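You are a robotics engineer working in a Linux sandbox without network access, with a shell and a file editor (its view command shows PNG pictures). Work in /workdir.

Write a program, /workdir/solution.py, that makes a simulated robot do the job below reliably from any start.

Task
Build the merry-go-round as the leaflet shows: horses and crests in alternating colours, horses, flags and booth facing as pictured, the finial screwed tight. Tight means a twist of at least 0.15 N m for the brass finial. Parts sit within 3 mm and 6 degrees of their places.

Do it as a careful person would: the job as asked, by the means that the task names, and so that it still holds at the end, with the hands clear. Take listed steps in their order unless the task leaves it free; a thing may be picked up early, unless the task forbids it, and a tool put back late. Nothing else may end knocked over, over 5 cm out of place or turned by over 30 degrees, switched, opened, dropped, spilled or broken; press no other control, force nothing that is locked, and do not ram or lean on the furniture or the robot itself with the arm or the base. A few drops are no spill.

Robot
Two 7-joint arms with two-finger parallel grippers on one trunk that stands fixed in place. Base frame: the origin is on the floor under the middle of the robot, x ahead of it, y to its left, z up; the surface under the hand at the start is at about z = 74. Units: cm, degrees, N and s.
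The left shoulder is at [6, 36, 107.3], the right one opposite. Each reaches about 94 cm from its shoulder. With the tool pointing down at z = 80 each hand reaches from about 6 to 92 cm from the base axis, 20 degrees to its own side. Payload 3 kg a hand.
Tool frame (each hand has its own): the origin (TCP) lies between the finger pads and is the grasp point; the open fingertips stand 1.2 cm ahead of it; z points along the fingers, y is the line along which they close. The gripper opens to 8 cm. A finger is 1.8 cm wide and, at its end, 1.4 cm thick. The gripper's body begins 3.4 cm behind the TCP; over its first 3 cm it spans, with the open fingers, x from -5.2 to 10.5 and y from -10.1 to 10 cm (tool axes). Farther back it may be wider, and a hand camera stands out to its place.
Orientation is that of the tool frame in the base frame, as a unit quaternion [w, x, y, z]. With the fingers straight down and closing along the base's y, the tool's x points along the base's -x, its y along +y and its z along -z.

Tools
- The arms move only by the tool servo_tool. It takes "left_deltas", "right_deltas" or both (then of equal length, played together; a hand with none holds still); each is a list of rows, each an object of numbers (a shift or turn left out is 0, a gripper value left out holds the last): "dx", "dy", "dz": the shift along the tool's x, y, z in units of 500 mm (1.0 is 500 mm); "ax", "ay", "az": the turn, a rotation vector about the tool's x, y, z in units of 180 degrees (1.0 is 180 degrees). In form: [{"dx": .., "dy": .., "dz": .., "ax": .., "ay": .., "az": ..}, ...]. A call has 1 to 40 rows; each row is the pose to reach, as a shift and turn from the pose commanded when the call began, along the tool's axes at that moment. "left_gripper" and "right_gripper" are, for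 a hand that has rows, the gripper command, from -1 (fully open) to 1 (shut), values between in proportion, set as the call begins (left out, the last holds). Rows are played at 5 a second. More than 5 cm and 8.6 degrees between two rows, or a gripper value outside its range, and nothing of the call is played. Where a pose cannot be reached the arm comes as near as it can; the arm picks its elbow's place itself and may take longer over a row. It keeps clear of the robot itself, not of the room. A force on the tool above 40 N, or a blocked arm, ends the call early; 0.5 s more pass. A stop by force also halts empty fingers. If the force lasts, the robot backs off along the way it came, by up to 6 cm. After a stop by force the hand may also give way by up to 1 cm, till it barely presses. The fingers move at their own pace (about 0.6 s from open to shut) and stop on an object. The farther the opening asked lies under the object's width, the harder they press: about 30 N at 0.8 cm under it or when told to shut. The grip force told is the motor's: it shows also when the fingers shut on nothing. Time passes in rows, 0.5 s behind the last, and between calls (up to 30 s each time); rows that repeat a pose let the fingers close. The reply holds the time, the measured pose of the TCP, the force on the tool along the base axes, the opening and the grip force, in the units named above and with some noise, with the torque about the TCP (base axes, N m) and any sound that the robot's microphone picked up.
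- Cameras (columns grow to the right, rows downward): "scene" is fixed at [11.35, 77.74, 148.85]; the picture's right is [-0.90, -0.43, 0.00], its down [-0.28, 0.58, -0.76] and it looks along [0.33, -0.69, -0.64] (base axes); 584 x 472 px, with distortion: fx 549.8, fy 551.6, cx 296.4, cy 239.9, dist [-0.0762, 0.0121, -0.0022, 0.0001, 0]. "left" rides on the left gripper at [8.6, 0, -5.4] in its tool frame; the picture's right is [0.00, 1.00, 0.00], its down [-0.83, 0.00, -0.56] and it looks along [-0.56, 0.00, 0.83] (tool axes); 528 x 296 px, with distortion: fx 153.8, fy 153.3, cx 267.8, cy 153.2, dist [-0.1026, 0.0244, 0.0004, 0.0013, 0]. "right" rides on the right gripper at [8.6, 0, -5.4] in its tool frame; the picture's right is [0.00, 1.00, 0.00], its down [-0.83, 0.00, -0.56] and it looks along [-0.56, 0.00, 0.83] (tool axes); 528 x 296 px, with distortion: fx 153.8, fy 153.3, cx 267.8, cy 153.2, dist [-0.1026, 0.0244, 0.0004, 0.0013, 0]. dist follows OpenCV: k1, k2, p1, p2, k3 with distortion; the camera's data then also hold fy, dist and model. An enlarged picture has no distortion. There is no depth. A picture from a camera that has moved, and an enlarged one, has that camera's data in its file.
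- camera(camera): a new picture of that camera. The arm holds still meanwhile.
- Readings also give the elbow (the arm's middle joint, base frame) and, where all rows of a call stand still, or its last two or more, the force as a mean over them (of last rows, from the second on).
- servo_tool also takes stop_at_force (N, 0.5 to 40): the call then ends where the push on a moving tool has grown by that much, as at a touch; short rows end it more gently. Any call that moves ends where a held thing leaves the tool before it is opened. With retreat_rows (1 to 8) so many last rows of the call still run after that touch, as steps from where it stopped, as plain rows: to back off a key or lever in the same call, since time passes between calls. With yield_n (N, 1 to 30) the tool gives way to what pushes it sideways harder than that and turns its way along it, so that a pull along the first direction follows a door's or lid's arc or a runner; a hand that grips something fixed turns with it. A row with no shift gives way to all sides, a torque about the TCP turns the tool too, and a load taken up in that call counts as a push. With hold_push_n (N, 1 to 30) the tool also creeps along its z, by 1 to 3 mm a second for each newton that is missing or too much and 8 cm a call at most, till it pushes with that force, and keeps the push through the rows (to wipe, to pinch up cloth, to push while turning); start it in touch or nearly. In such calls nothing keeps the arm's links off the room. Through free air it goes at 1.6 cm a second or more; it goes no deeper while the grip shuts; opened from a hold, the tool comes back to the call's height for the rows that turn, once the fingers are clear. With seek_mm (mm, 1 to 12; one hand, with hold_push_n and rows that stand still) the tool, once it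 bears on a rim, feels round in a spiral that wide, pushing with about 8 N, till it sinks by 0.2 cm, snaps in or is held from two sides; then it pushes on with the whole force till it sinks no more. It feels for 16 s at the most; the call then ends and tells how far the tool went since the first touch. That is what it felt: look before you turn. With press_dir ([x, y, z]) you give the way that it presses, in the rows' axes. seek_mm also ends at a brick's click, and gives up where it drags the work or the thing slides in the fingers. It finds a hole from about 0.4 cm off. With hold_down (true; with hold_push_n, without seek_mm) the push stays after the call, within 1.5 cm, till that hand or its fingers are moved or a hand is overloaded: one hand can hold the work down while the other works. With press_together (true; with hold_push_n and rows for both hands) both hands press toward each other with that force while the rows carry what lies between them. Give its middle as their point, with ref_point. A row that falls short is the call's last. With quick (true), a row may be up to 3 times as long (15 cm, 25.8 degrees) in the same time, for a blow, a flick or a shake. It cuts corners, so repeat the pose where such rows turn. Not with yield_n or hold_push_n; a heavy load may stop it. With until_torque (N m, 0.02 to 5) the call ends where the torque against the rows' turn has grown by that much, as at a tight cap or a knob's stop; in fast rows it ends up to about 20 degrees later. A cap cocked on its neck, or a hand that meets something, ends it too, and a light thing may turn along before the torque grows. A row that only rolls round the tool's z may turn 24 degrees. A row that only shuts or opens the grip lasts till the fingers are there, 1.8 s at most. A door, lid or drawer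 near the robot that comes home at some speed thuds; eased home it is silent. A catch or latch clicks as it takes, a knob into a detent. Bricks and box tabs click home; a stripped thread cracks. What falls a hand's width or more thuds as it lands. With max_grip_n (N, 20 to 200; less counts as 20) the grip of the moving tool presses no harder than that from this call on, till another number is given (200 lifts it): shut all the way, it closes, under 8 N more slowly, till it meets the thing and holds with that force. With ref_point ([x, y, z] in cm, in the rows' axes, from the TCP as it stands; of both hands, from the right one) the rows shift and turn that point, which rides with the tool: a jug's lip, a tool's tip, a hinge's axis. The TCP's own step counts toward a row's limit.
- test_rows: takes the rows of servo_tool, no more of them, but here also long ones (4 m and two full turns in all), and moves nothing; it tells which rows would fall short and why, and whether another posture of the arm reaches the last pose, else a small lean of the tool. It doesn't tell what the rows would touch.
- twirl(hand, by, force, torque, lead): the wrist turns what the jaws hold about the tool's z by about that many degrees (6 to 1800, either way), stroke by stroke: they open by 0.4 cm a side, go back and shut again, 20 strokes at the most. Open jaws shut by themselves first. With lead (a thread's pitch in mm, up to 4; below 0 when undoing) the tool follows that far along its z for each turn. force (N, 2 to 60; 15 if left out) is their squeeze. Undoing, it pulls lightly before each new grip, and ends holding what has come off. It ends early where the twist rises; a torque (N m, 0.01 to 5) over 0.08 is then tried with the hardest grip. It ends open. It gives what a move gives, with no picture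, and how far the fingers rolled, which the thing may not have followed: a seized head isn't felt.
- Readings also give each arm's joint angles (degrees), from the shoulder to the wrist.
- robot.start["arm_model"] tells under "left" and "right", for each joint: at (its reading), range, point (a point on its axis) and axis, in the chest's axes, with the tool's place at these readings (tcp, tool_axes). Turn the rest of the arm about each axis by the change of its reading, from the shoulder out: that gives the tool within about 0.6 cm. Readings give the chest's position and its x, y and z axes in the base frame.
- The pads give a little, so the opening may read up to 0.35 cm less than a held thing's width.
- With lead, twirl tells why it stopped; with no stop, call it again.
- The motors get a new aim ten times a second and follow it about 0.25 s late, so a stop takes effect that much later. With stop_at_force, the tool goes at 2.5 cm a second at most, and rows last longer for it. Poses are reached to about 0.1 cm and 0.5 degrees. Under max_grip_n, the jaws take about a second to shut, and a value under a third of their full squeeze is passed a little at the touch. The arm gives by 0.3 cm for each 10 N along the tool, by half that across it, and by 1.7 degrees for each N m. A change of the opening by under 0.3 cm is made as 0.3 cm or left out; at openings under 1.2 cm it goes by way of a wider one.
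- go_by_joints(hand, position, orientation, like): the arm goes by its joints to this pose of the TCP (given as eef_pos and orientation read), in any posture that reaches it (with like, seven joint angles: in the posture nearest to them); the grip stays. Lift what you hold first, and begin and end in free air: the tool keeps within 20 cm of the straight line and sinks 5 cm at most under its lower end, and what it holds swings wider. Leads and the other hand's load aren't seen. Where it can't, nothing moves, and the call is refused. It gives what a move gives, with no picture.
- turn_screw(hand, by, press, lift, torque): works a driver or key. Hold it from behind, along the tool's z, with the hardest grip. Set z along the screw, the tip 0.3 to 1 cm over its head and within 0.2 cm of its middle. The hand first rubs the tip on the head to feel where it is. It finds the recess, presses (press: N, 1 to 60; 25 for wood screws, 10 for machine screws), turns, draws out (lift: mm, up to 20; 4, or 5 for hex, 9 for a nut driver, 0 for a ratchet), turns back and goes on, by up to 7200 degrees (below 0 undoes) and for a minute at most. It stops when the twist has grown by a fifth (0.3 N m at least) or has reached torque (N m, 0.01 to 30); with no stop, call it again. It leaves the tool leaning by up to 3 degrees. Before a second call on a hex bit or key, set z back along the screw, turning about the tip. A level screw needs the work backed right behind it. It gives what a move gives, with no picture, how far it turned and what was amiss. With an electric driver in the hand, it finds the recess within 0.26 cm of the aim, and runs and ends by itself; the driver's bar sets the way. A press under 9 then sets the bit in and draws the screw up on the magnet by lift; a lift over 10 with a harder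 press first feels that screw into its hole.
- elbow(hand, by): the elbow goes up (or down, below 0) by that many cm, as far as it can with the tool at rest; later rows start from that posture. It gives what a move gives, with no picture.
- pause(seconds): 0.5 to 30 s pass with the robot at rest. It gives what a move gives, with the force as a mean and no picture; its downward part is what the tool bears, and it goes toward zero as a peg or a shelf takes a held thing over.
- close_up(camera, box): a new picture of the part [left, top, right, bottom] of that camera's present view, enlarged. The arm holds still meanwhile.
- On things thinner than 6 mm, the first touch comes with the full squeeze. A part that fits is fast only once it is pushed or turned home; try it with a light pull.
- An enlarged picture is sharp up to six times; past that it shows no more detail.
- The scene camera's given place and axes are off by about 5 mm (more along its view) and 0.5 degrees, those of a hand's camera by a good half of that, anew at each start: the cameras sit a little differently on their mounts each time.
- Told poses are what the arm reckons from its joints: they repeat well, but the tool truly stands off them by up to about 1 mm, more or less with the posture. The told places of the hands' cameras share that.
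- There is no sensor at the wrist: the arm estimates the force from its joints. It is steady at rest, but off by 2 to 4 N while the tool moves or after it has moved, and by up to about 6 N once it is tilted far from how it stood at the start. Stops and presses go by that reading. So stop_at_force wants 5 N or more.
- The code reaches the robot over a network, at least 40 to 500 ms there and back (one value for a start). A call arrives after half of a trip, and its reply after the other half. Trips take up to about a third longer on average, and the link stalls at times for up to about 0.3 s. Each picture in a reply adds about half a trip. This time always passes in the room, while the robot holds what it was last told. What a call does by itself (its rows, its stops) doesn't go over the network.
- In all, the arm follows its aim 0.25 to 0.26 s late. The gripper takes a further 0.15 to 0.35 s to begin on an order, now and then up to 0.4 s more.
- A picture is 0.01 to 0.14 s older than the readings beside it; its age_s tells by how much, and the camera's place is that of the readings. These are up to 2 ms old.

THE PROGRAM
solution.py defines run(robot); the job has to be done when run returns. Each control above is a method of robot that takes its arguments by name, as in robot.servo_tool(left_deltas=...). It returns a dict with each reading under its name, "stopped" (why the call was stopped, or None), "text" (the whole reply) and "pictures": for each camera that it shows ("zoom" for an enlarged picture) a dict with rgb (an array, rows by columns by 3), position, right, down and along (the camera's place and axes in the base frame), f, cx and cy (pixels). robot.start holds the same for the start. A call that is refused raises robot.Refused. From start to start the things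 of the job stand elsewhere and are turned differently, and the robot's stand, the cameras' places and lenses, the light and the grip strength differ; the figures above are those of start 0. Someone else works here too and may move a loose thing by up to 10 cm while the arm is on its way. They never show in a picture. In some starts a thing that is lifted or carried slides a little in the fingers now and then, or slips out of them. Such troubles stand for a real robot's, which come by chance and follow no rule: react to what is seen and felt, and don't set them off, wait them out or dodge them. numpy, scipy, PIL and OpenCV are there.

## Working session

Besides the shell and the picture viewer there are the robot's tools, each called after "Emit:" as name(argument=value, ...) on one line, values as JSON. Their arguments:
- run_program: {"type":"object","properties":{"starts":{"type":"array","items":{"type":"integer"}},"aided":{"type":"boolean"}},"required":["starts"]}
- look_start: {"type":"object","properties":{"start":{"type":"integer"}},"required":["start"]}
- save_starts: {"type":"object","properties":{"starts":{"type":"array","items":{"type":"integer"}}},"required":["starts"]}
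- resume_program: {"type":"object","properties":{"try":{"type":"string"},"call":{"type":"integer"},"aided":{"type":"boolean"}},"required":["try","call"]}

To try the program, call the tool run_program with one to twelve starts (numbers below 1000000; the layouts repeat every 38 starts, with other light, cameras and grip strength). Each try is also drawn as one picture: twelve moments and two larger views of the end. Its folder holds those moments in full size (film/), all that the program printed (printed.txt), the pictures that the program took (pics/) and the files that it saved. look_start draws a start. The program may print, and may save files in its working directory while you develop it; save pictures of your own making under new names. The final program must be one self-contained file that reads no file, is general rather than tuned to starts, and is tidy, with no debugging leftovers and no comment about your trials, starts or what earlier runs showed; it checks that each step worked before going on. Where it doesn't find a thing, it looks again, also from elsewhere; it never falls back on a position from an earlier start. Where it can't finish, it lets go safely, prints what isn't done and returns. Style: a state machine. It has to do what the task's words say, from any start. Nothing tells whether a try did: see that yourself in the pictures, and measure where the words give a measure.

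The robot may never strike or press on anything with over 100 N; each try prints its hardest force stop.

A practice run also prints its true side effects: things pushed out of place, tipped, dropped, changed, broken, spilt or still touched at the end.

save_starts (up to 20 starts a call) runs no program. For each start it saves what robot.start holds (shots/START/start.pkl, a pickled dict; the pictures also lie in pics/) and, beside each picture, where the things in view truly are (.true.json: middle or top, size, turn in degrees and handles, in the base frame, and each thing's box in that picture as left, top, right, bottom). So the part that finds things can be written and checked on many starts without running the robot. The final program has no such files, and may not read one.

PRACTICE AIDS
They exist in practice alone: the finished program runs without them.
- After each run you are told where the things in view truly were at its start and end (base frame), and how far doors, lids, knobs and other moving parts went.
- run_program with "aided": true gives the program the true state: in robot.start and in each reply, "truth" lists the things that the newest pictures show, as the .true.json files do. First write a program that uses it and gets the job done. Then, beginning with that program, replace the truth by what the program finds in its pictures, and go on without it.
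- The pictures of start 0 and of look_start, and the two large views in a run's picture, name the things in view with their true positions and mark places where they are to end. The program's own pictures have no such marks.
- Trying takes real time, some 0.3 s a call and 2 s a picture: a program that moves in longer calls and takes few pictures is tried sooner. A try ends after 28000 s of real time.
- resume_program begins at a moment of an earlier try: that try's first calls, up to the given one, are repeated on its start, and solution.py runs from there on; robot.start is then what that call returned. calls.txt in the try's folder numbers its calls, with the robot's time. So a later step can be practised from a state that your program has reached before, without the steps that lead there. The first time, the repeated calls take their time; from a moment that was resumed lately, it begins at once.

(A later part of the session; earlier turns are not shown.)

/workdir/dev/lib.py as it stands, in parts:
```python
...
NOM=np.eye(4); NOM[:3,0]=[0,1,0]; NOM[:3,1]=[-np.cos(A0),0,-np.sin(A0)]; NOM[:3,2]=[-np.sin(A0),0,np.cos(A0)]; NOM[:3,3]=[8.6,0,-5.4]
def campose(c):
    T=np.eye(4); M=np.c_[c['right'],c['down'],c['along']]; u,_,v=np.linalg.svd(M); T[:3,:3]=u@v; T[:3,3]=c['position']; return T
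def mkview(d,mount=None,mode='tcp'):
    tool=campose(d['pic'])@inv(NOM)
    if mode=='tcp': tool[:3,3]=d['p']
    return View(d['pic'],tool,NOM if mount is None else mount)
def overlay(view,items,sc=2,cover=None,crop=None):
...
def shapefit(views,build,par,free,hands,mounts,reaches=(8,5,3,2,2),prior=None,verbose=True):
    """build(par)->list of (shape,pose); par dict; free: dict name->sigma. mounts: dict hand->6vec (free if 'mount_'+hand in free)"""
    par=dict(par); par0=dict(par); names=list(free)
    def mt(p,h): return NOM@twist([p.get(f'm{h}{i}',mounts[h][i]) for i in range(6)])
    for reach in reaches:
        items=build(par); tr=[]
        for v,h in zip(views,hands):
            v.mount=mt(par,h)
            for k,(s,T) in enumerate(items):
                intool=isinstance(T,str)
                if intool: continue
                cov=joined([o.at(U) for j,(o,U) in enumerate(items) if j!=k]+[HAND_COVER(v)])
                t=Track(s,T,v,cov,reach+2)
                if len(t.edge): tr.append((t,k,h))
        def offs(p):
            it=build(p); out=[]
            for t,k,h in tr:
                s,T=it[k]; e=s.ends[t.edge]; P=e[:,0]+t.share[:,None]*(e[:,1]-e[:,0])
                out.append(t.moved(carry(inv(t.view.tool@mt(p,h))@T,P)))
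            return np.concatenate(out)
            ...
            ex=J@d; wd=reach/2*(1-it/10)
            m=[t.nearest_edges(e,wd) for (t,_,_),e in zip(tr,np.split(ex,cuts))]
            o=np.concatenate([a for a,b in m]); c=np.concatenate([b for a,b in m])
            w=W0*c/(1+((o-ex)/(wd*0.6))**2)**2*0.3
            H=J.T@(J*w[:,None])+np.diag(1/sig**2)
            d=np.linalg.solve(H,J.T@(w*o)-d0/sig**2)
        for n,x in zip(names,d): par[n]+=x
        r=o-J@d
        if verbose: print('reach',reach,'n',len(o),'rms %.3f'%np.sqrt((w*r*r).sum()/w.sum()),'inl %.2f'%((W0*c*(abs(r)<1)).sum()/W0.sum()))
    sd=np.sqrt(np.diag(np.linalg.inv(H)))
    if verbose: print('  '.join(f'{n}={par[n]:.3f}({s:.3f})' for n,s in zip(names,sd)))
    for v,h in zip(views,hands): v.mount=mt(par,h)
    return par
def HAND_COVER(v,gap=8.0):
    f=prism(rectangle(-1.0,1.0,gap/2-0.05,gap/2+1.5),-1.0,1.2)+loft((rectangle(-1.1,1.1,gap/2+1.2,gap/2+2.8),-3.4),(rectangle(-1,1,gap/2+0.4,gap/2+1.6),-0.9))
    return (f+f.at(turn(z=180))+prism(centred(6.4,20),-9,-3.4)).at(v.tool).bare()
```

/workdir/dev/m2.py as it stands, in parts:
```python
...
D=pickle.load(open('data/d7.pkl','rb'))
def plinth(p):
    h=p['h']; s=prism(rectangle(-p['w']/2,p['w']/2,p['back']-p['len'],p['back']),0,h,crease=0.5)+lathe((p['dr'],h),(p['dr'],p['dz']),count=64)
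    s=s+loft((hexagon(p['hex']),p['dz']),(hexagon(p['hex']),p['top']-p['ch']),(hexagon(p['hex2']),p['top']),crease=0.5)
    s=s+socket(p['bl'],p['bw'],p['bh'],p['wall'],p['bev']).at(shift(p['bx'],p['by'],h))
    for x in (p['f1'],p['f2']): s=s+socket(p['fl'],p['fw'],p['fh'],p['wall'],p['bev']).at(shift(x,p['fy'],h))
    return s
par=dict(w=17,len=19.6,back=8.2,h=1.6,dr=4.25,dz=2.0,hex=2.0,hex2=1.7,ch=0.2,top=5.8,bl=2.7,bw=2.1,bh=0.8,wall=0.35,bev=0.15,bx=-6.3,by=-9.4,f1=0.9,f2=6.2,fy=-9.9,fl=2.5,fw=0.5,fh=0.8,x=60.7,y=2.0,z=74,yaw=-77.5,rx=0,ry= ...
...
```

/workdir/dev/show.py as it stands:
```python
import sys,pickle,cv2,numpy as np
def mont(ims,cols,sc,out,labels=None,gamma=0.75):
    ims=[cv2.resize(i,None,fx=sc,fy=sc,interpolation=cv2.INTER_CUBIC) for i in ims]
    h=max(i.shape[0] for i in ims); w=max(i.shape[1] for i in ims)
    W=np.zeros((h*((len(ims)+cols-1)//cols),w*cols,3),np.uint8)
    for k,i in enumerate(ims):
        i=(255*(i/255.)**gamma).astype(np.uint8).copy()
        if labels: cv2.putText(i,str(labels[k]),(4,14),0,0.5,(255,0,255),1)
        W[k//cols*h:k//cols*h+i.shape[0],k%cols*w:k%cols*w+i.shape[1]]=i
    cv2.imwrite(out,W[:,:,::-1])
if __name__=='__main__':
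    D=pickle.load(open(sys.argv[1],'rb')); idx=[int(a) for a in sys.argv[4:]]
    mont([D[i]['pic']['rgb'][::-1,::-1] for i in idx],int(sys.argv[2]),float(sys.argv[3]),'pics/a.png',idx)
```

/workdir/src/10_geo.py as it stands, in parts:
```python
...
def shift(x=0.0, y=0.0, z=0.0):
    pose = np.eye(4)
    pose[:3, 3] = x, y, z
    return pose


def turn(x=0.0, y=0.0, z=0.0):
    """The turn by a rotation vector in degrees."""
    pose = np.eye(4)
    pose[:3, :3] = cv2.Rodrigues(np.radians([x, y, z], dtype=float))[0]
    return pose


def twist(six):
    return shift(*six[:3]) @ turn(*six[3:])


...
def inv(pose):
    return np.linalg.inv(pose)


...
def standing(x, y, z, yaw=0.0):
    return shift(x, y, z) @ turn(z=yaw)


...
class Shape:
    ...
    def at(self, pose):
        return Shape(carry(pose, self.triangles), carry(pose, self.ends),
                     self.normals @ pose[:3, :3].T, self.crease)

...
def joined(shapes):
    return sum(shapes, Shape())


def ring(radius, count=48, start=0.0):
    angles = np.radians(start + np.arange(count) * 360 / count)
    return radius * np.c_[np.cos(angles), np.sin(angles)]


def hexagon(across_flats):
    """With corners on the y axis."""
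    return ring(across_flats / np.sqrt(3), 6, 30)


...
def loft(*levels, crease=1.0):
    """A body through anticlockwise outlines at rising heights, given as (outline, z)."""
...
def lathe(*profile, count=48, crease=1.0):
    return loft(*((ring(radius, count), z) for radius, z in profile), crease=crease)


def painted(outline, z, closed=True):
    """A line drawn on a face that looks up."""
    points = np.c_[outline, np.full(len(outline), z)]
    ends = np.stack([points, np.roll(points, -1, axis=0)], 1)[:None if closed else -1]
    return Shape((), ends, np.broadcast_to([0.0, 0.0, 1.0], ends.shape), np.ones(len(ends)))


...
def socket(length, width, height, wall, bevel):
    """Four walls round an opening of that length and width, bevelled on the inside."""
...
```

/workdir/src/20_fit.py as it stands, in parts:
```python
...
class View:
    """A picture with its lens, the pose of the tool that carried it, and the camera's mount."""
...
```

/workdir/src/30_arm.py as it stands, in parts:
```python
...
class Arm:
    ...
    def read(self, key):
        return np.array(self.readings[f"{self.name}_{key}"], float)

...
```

View /workdir/pics/a.png

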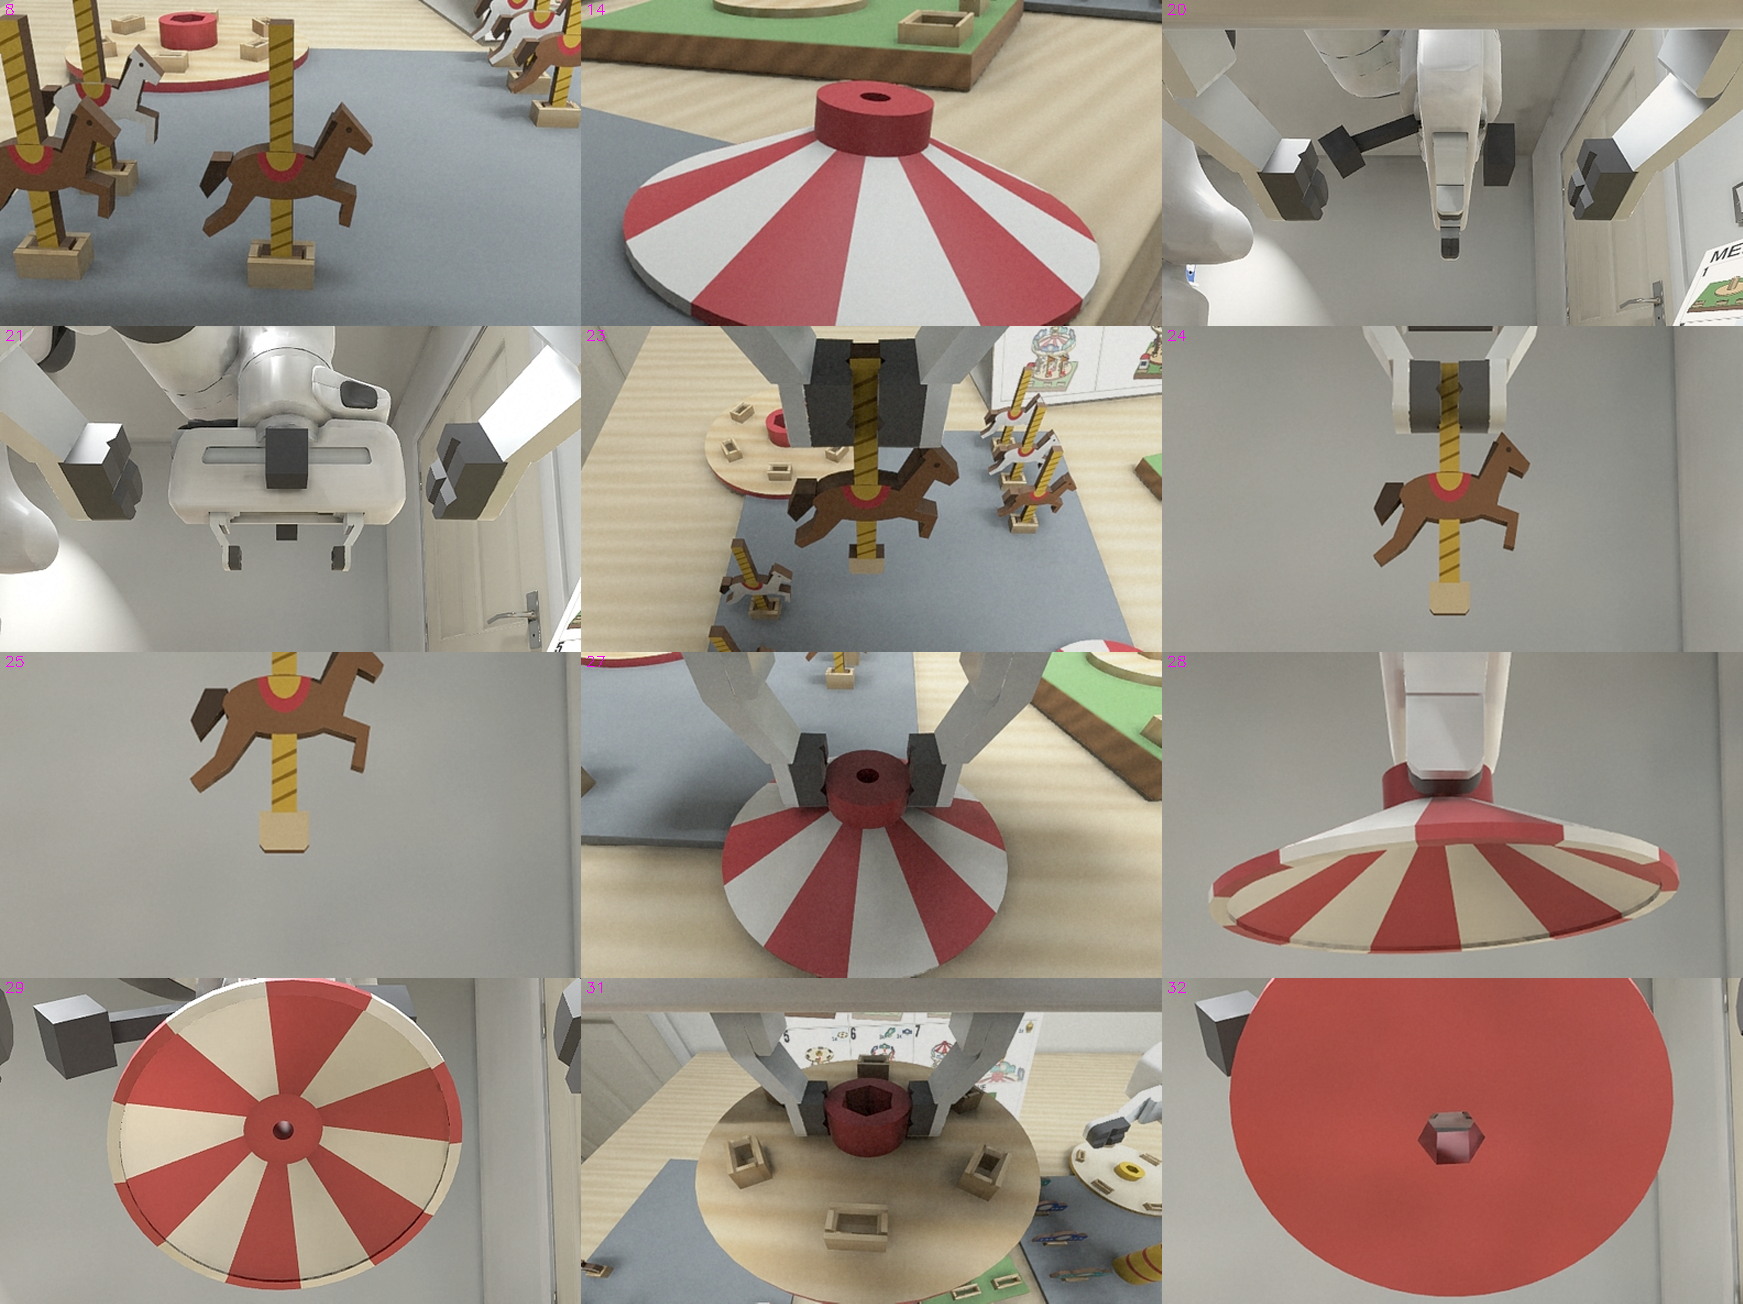

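```bash
cd /workdir; python3 - <<'E'
s=open('dev/lib.py').read()
s=s.replace("""    tool=campose(d['pic'])@inv(NOM)
    if mode=='tcp': tool[:3,3]=d['p']
""","""    if 'tool' in d: tool=d['tool'].copy()
    else:
        tool=campose(d['pic'])@inv(NOM)
        if mode=='tcp': tool[:3,3]=d['p']
""")
s=s.replace("""    par=dict(par); par0=dict(par); names=list(free)
    def mt(p,h): return NOM@twist([p.get(f'm{h}{i}',mounts[h][i]) for i in range(6)])""",
"""    par=dict(par); free=dict(free); groups=[]; hands=list(hands)
    for k,v in enumerate(views):
        g=next((j for j,u in enumerate(groups) if np.abs(u-v.tool).max()<0.06),None)
        if g is None: groups.append(v.tool); g=len(groups)-1
        hands[k]=(hands[k],g)
        if prior:
            for i in range(6): par.setdefault(f'g{g}_{i}',0.); free[f'g{g}_{i}']=prior[i//3]
    par0={k:(0. if k[0] in 'gm' and k[-1].isdigit() and len(k)>2 else x) for k,x in par.items()}; names=list(free)
    def mt(p,h): return twist([p.get(f'g{h[1]}_{i}',0) for i in range(6)])@NOM@twist([p.get(f'm{h[0]}{i}',mounts[h[0]][i]) for i in range(6)])""")
s=s.replace("for n,s in zip(names,sd)))","for n,s in zip(names,sd) if not (n[0]=='g' and '_' in n)))")
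s=s.replace("[HAND_COVER(v)]","[HAND_COVER(v,getattr(v,'gap',8))]").replace("    return View(d['pic'],tool,NOM if mount is None else mount)","    v=View(d['pic'],tool,NOM if mount is None else mount); v.gap=d['gap']; return v")
s=s.replace("if verbose: print('reach'","if verbose and reach==reaches[-1]: print('reach'")
s+='''
def M7():
    p=pickle.load(open('/workdir/data/plinth_final.pkl','rb'))
    return {h:np.array([p[f'm{h}{i}'] for i in range(6)]) for h in ('left','right')}
'''
open('dev/lib.py','w').write(s)
E
cat > dev/m3.py <<'E'
from m2 import *
views=[mkview(D[i]) for i in idx]; hands=[D[i]['hand'] for i in idx]
mounts=dict(left=np.zeros(6),right=np.zeros(6)); p=pickle.load(open('data/plinth_tcp.pkl','rb'))
p.update(top=5.8,h=1.65,dz=2.2,bw=2.1,by=-9.35,bh=0.9,fh=0.9)
free=dict(x=1,y=1,yaw=2)
for h in mounts:
    for i in range(6): free[f'm{h}{i}']=0.3
free.update({k:0.1 for k in par if k not in ('x','y','z','yaw','w','len','rx','ry','top')})
build=lambda p:[(plinth(p),standing(p['x'],p['y'],p['z'],p['yaw']))]
p=shapefit(views,build,p,free,hands,mounts,(5,3,2,2),prior=(0.03,0.05))
print(np.array([[p[f'g{g}_{i}'] for i in range(6)] for g in range(7)]))
pickle.dump(p,open(f'data/plinth_final.pkl','wb'))
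mont([overlay(views[i],build(p)) for i in (1,2,7,9)],2,1,'pics/a.png',gamma=1)
E
python3 dev/m3.py
```

```text
reach 2 n 14837 rms 0.134 inl 0.81
reach 2 n 14791 rms 0.133 inl 0.81
x=60.860(0.016)  y=1.915(0.017)  yaw=-77.560(0.211)  mleft0=-0.074(0.037)  mleft1=0.034(0.024)  mleft2=0.242(0.026)  mleft3=-0.099(0.052)  mleft4=0.109(0.123)  mleft5=-0.035(0.175)  mright0=-0.075(0.041)  mright1=-0.103(0.035)  mright2=0.463(0.027)  mright3=-0.041(0.081)  mright4=0.008(0.128)  mright5=0.131(0.177)  back=8.090(0.005)  h=1.615(0.024)  dr=4.213(0.003)  dz=2.211(0.022)  hex=2.007(0.007)  hex2=1.703(0.016)  ch=0.206(0.026)  bl=2.645(0.008)  bw=2.038(0.009)  bh=0.989(0.015)  wall=0.325(0.004)  bev=0.126(0.004)  bx=-6.210(0.005)  by=-9.312(0.006)  f1=0.852(0.013)  f2=6.063(0.016)  fy=-9.916(0.006)  fl=2.556(0.023)  fw=0.428(0.006)  fh=0.982(0.014)Traceback (most recent call last):
  File "/workdir/dev/m3.py", line 11, in <module>
    print(np.array([[p[f'g{g}_{i}'] for i in range(6)] for g in range(7)]))
                     ~^^^^^^^^^^^^^
KeyError: 'g6_0'
```

View /workdir/pics/a.png

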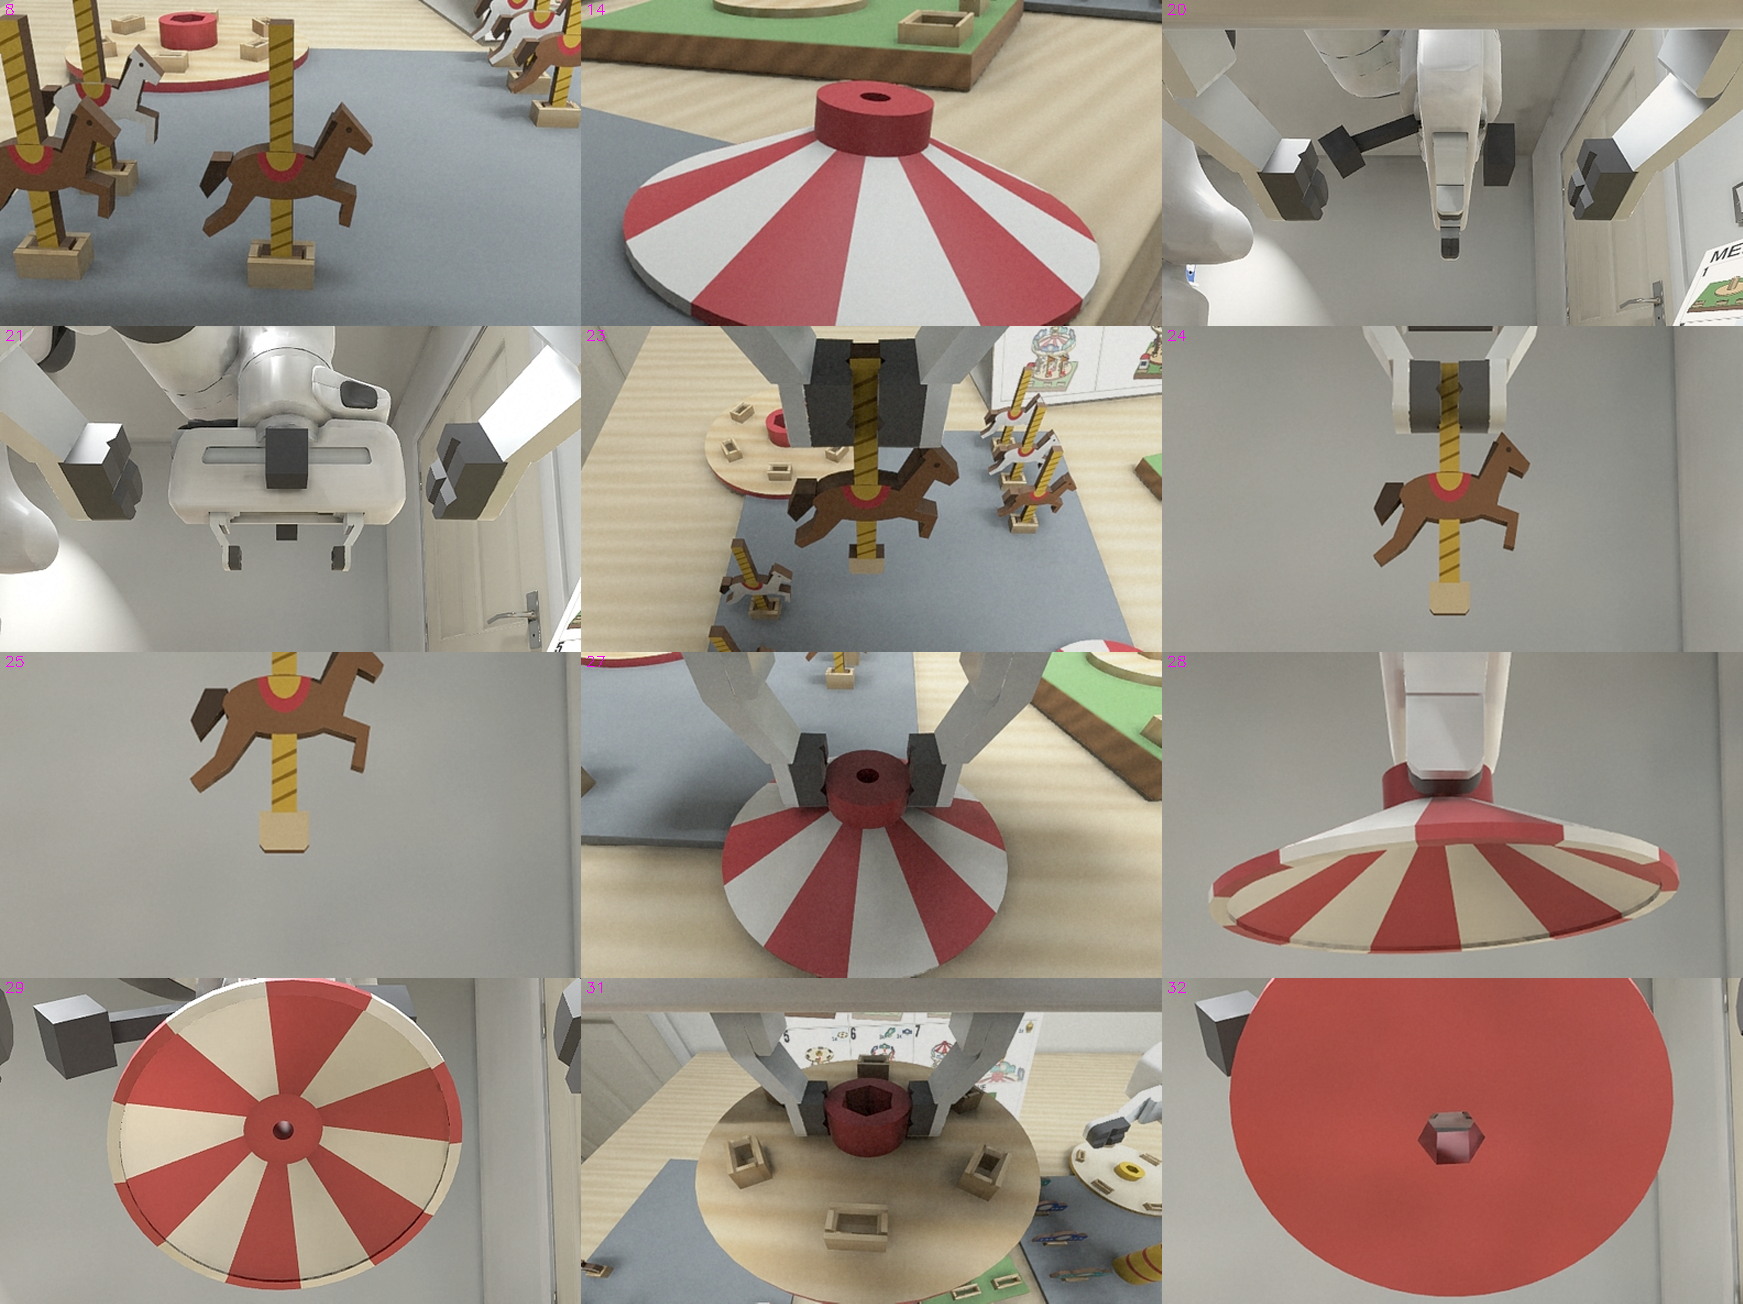

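```bash
cd /workdir; python3 - <<'E'
s=open('dev/lib.py').read()
s=s.replace("if np.abs(u-v.tool).max()<0.06),None)","if np.abs(u[0]-v.tool).max()<0.06 and u[1]==hands[k]),None)").replace("groups.append(v.tool)","groups.append((v.tool,hands[k]))")
open('dev/lib.py','w').write(s)
s=open('dev/m3.py').read()
s=s.replace("p.update(top=5.8,h=1.65,dz=2.2,bw=2.1,by=-9.35,bh=0.9,fh=0.9)","p.update(top=5.8,h=1.6,dz=2.2,bw=2.04,by=-9.3,bh=1,fh=1,dr=4.2)").replace("'w','len','rx','ry','top')","'dr','dz','rx','ry')")
open('dev/m3.py','w').write(s)
E
python3 dev/m3.py
cat > dev/m4.py <<'E'
from lib import *
D7=pickle.load(open('data/d7.pkl','rb')); D8=pickle.load(open('data/d8.pkl','rb')); M=M7()
def go(name,ds,model,p,fixed,pose,stages=((10,6),(6,4,3,2,2)),posefree=dict(x=.3,y=.3,z=.1,yaw=2,rx=1,ry=1),sg=0.1):
    views=[mkview(d) for d in ds]; hands=[d['hand'] for d in ds]
    q=dict(p); q.update(dict(zip(('x','y','z','yaw'),pose)),rx=0,ry=0)
    build=lambda p:[(model(p),standing(p['x'],p['y'],p['z'],p['yaw'])@turn(p['rx'],p['ry']))]
    print('==',name)
    q=shapefit(views,build,q,posefree,hands,M,stages[0],verbose=False)
    free=dict(posefree); free.update({k:sg for k in p if k not in fixed})
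    q=shapefit(views,build,q,free,hands,M,stages[1],prior=(0.03,0.05))
    return [overlay(v,build(q),1.5) for v in views],q
def disc(p):
    s=lathe((p['R'],0),(p['R'],p['t']),count=72)+lathe((p['hr'],p['t']),(p['hr'],p['hz']))+painted(hexagon(p['hex']),p['hz'])
    so=socket(p['sl'],p['sw'],p['sh'],p['wall'],p['bev']).at(shift(0,-p['sr'],p['t']))
    return s+joined(so.at(turn(z=60*k)) for k in range(6))
def canopy(p):
    s=lathe((p['R'],0),(p['R'],p['t']),(p['hr'],p['cz']),(p['hr'],p['hz']),count=72)+painted(ring(p['hole'],16),p['hz'])
    for k in range(12):
        sl=np.degrees(np.arctan2(p['cz']-p['t'],p['R']-p['hr'])); L=np.hypot(p['cz']-p['t'],p['R']-p['hr'])
        s=s+painted(np.array([[0,0],[-L,0]]),0,False).at(turn(z=30*k)@shift(p['R'],0,p['t'])@turn(y=sl))
    return s
def column(p):
    s=lathe((p['R'],0),(p['R'],p['h']))+loft((hexagon(p['hex']),p['h']),(hexagon(p['hex']),p['hz']-p['ch']),(hexagon(p['hex2']),p['hz']),crease=.6)+lathe((p['sr'],p['hz']),(p['sr'],p['top']-.12),(p['sr']-.12,p['top']),count=16,crease=0)
    for z in ('b1','b2','b3'): s=s+lathe((p['R']+.01,p[z]-p['bw']/2),(p['R']+.01,p[z]+p['bw']/2))
    return s
if __name__=='__main__':
    a,_=go('platform',D8[0:8],disc,dict(R=7.6,t=0.6,hr=1.75,hz=2.2,hex=2.04,sl=1.14,sw=0.64,sh=1.0,sr=5.1,wall=.32,bev=.125),(),(71.9,43,74.7,87))
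    b,_=go('deck',D7[46:52],disc,dict(R=8,t=0.5,hr=1.5,hz=1.6,hex=1.44,sl=2.04,sw=0.44,sh=0.7,sr=6.7,wall=.32,bev=.125),(),(70.1,-32.8,74.7,147))
    c,_=go('canopy',D8[13:16],canopy,dict(R=5.4,t=0.3,hr=1.35,cz=2.0,hz=3.0,hole=0.35),(),(44.5,21.9,74.7,55))
    d,_=go('column',D7[52:58],column,dict(R=1.7,h=6.3,hex=1.4,hex2=1.1,hz=7.8,ch=0.2,sr=0.3,top=11.1,b1=1.9,b2=3.8,b3=5.7,bw=.35),(),(54.2,-22.9,74.7,179))
    mont([a[0],a[5],b[0],b[5],c[0],c[1],d[0],d[3]],2,1,'pics/a.png',gamma=1)
E
python3 dev/m4.py
```

```text
reach 2 n 14797 rms 0.131 inl 0.81
reach 2 n 14766 rms 0.130 inl 0.81
x=60.847(0.014)  y=1.914(0.016)  yaw=-77.565(0.211)  mleft0=-0.064(0.037)  mleft1=0.037(0.025)  mleft2=0.312(0.019)  mleft3=-0.078(0.052)  mleft4=0.114(0.123)  mleft5=-0.025(0.176)  mright0=-0.084(0.042)  mright1=-0.135(0.037)  mright2=0.532(0.022)  mright3=-0.011(0.081)  mright4=0.003(0.129)  mright5=0.129(0.177)  w=16.962(0.013)  len=19.553(0.015)  back=8.072(0.009)  h=1.597(0.012)  hex=2.001(0.007)  hex2=1.700(0.016)  ch=0.215(0.026)  top=5.792(0.023)  bl=2.639(0.009)  bw=2.032(0.009)  bh=0.996(0.015)  wall=0.324(0.004)  bev=0.125(0.004)  bx=-6.194(0.006)  by=-9.286(0.007)  f1=0.859(0.015)  f2=6.056(0.015)  fy=-9.888(0.006)  fl=2.568(0.025)  fw=0.427(0.006)  fh=0.991(0.015)
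[[ 0.015  0.01   0.002 -0.016  0.006  0.005]
 [-0.005  0.004 -0.013 -0.009 -0.012 -0.008]
 [ 0.008 -0.007  0.015 -0.003  0.02   0.005]
 [-0.02  -0.007 -0.003  0.025 -0.017 -0.006]
 [-0.007  0.004  0.006 -0.004 -0.005 -0.009]
 [ 0.025 -0.019  0.007  0.017  0.016  0.005]
 [-0.02   0.015 -0.008 -0.015 -0.014  0.007]]
== platform
reach 2 n 9068 rms 0.173 inl 0.58
reach 2 n 9057 rms 0.173 inl 0.59
x=71.936(0.016)  y=42.934(0.016)  z=74.671(0.031)  yaw=86.659(0.049)  rx=0.046(0.057)  ry=0.067(0.052)  R=7.586(0.011)  t=0.608(0.021)  hr=1.792(0.003)  hz=2.199(0.021)  hex=2.039(0.009)  sl=1.290(0.013)  sw=0.674(0.008)  sh=0.953(0.008)  sr=5.097(0.007)  wall=0.287(0.006)  bev=0.067(0.007)
== deck
reach 2 n 4625 rms 0.146 inl 0.91
reach 2 n 4624 rms 0.146 inl 0.91
x=70.087(0.021)  y=-32.856(0.019)  z=74.695(0.034)  yaw=146.502(0.053)  rx=0.088(0.053)  ry=-0.079(0.055)  R=7.985(0.014)  t=0.506(0.023)  hr=1.691(0.004)  hz=1.592(0.023)  hex=1.639(0.012)  sl=2.031(0.017)  sw=0.418(0.013)  sh=0.693(0.006)  sr=6.783(0.012)  wall=0.317(0.007)  bev=0.131(0.008)
== canopy
reach 2 n 1978 rms 0.181 inl 0.63
reach 2 n 1978 rms 0.176 inl 0.63
x=44.591(0.022)  y=21.942(0.023)  z=74.785(0.035)  yaw=54.167(0.097)  rx=-1.975(0.114)  ry=-4.584(0.103)  R=5.397(0.015)  t=0.190(0.028)  hr=1.390(0.006)  cz=2.088(0.026)  hz=3.066(0.026)  hole=0.362(0.019)
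== column
reach 2 n 2119 rms 0.153 inl 0.88
reach 2 n 2119 rms 0.156 inl 0.88
x=54.206(0.027)  y=-22.910(0.026)  z=74.786(0.043)  yaw=179.524(0.739)  rx=-0.080(0.105)  ry=-0.017(0.113)  R=1.706(0.005)  h=6.320(0.033)  hex=1.595(0.012)  hex2=1.244(0.045)  hz=7.808(0.038)  ch=0.198(0.026)  sr=0.284(0.006)  top=11.041(0.049)  b1=1.923(0.041)  b2=3.820(0.035)  b3=5.718(0.033)  bw=0.362(0.012)
```

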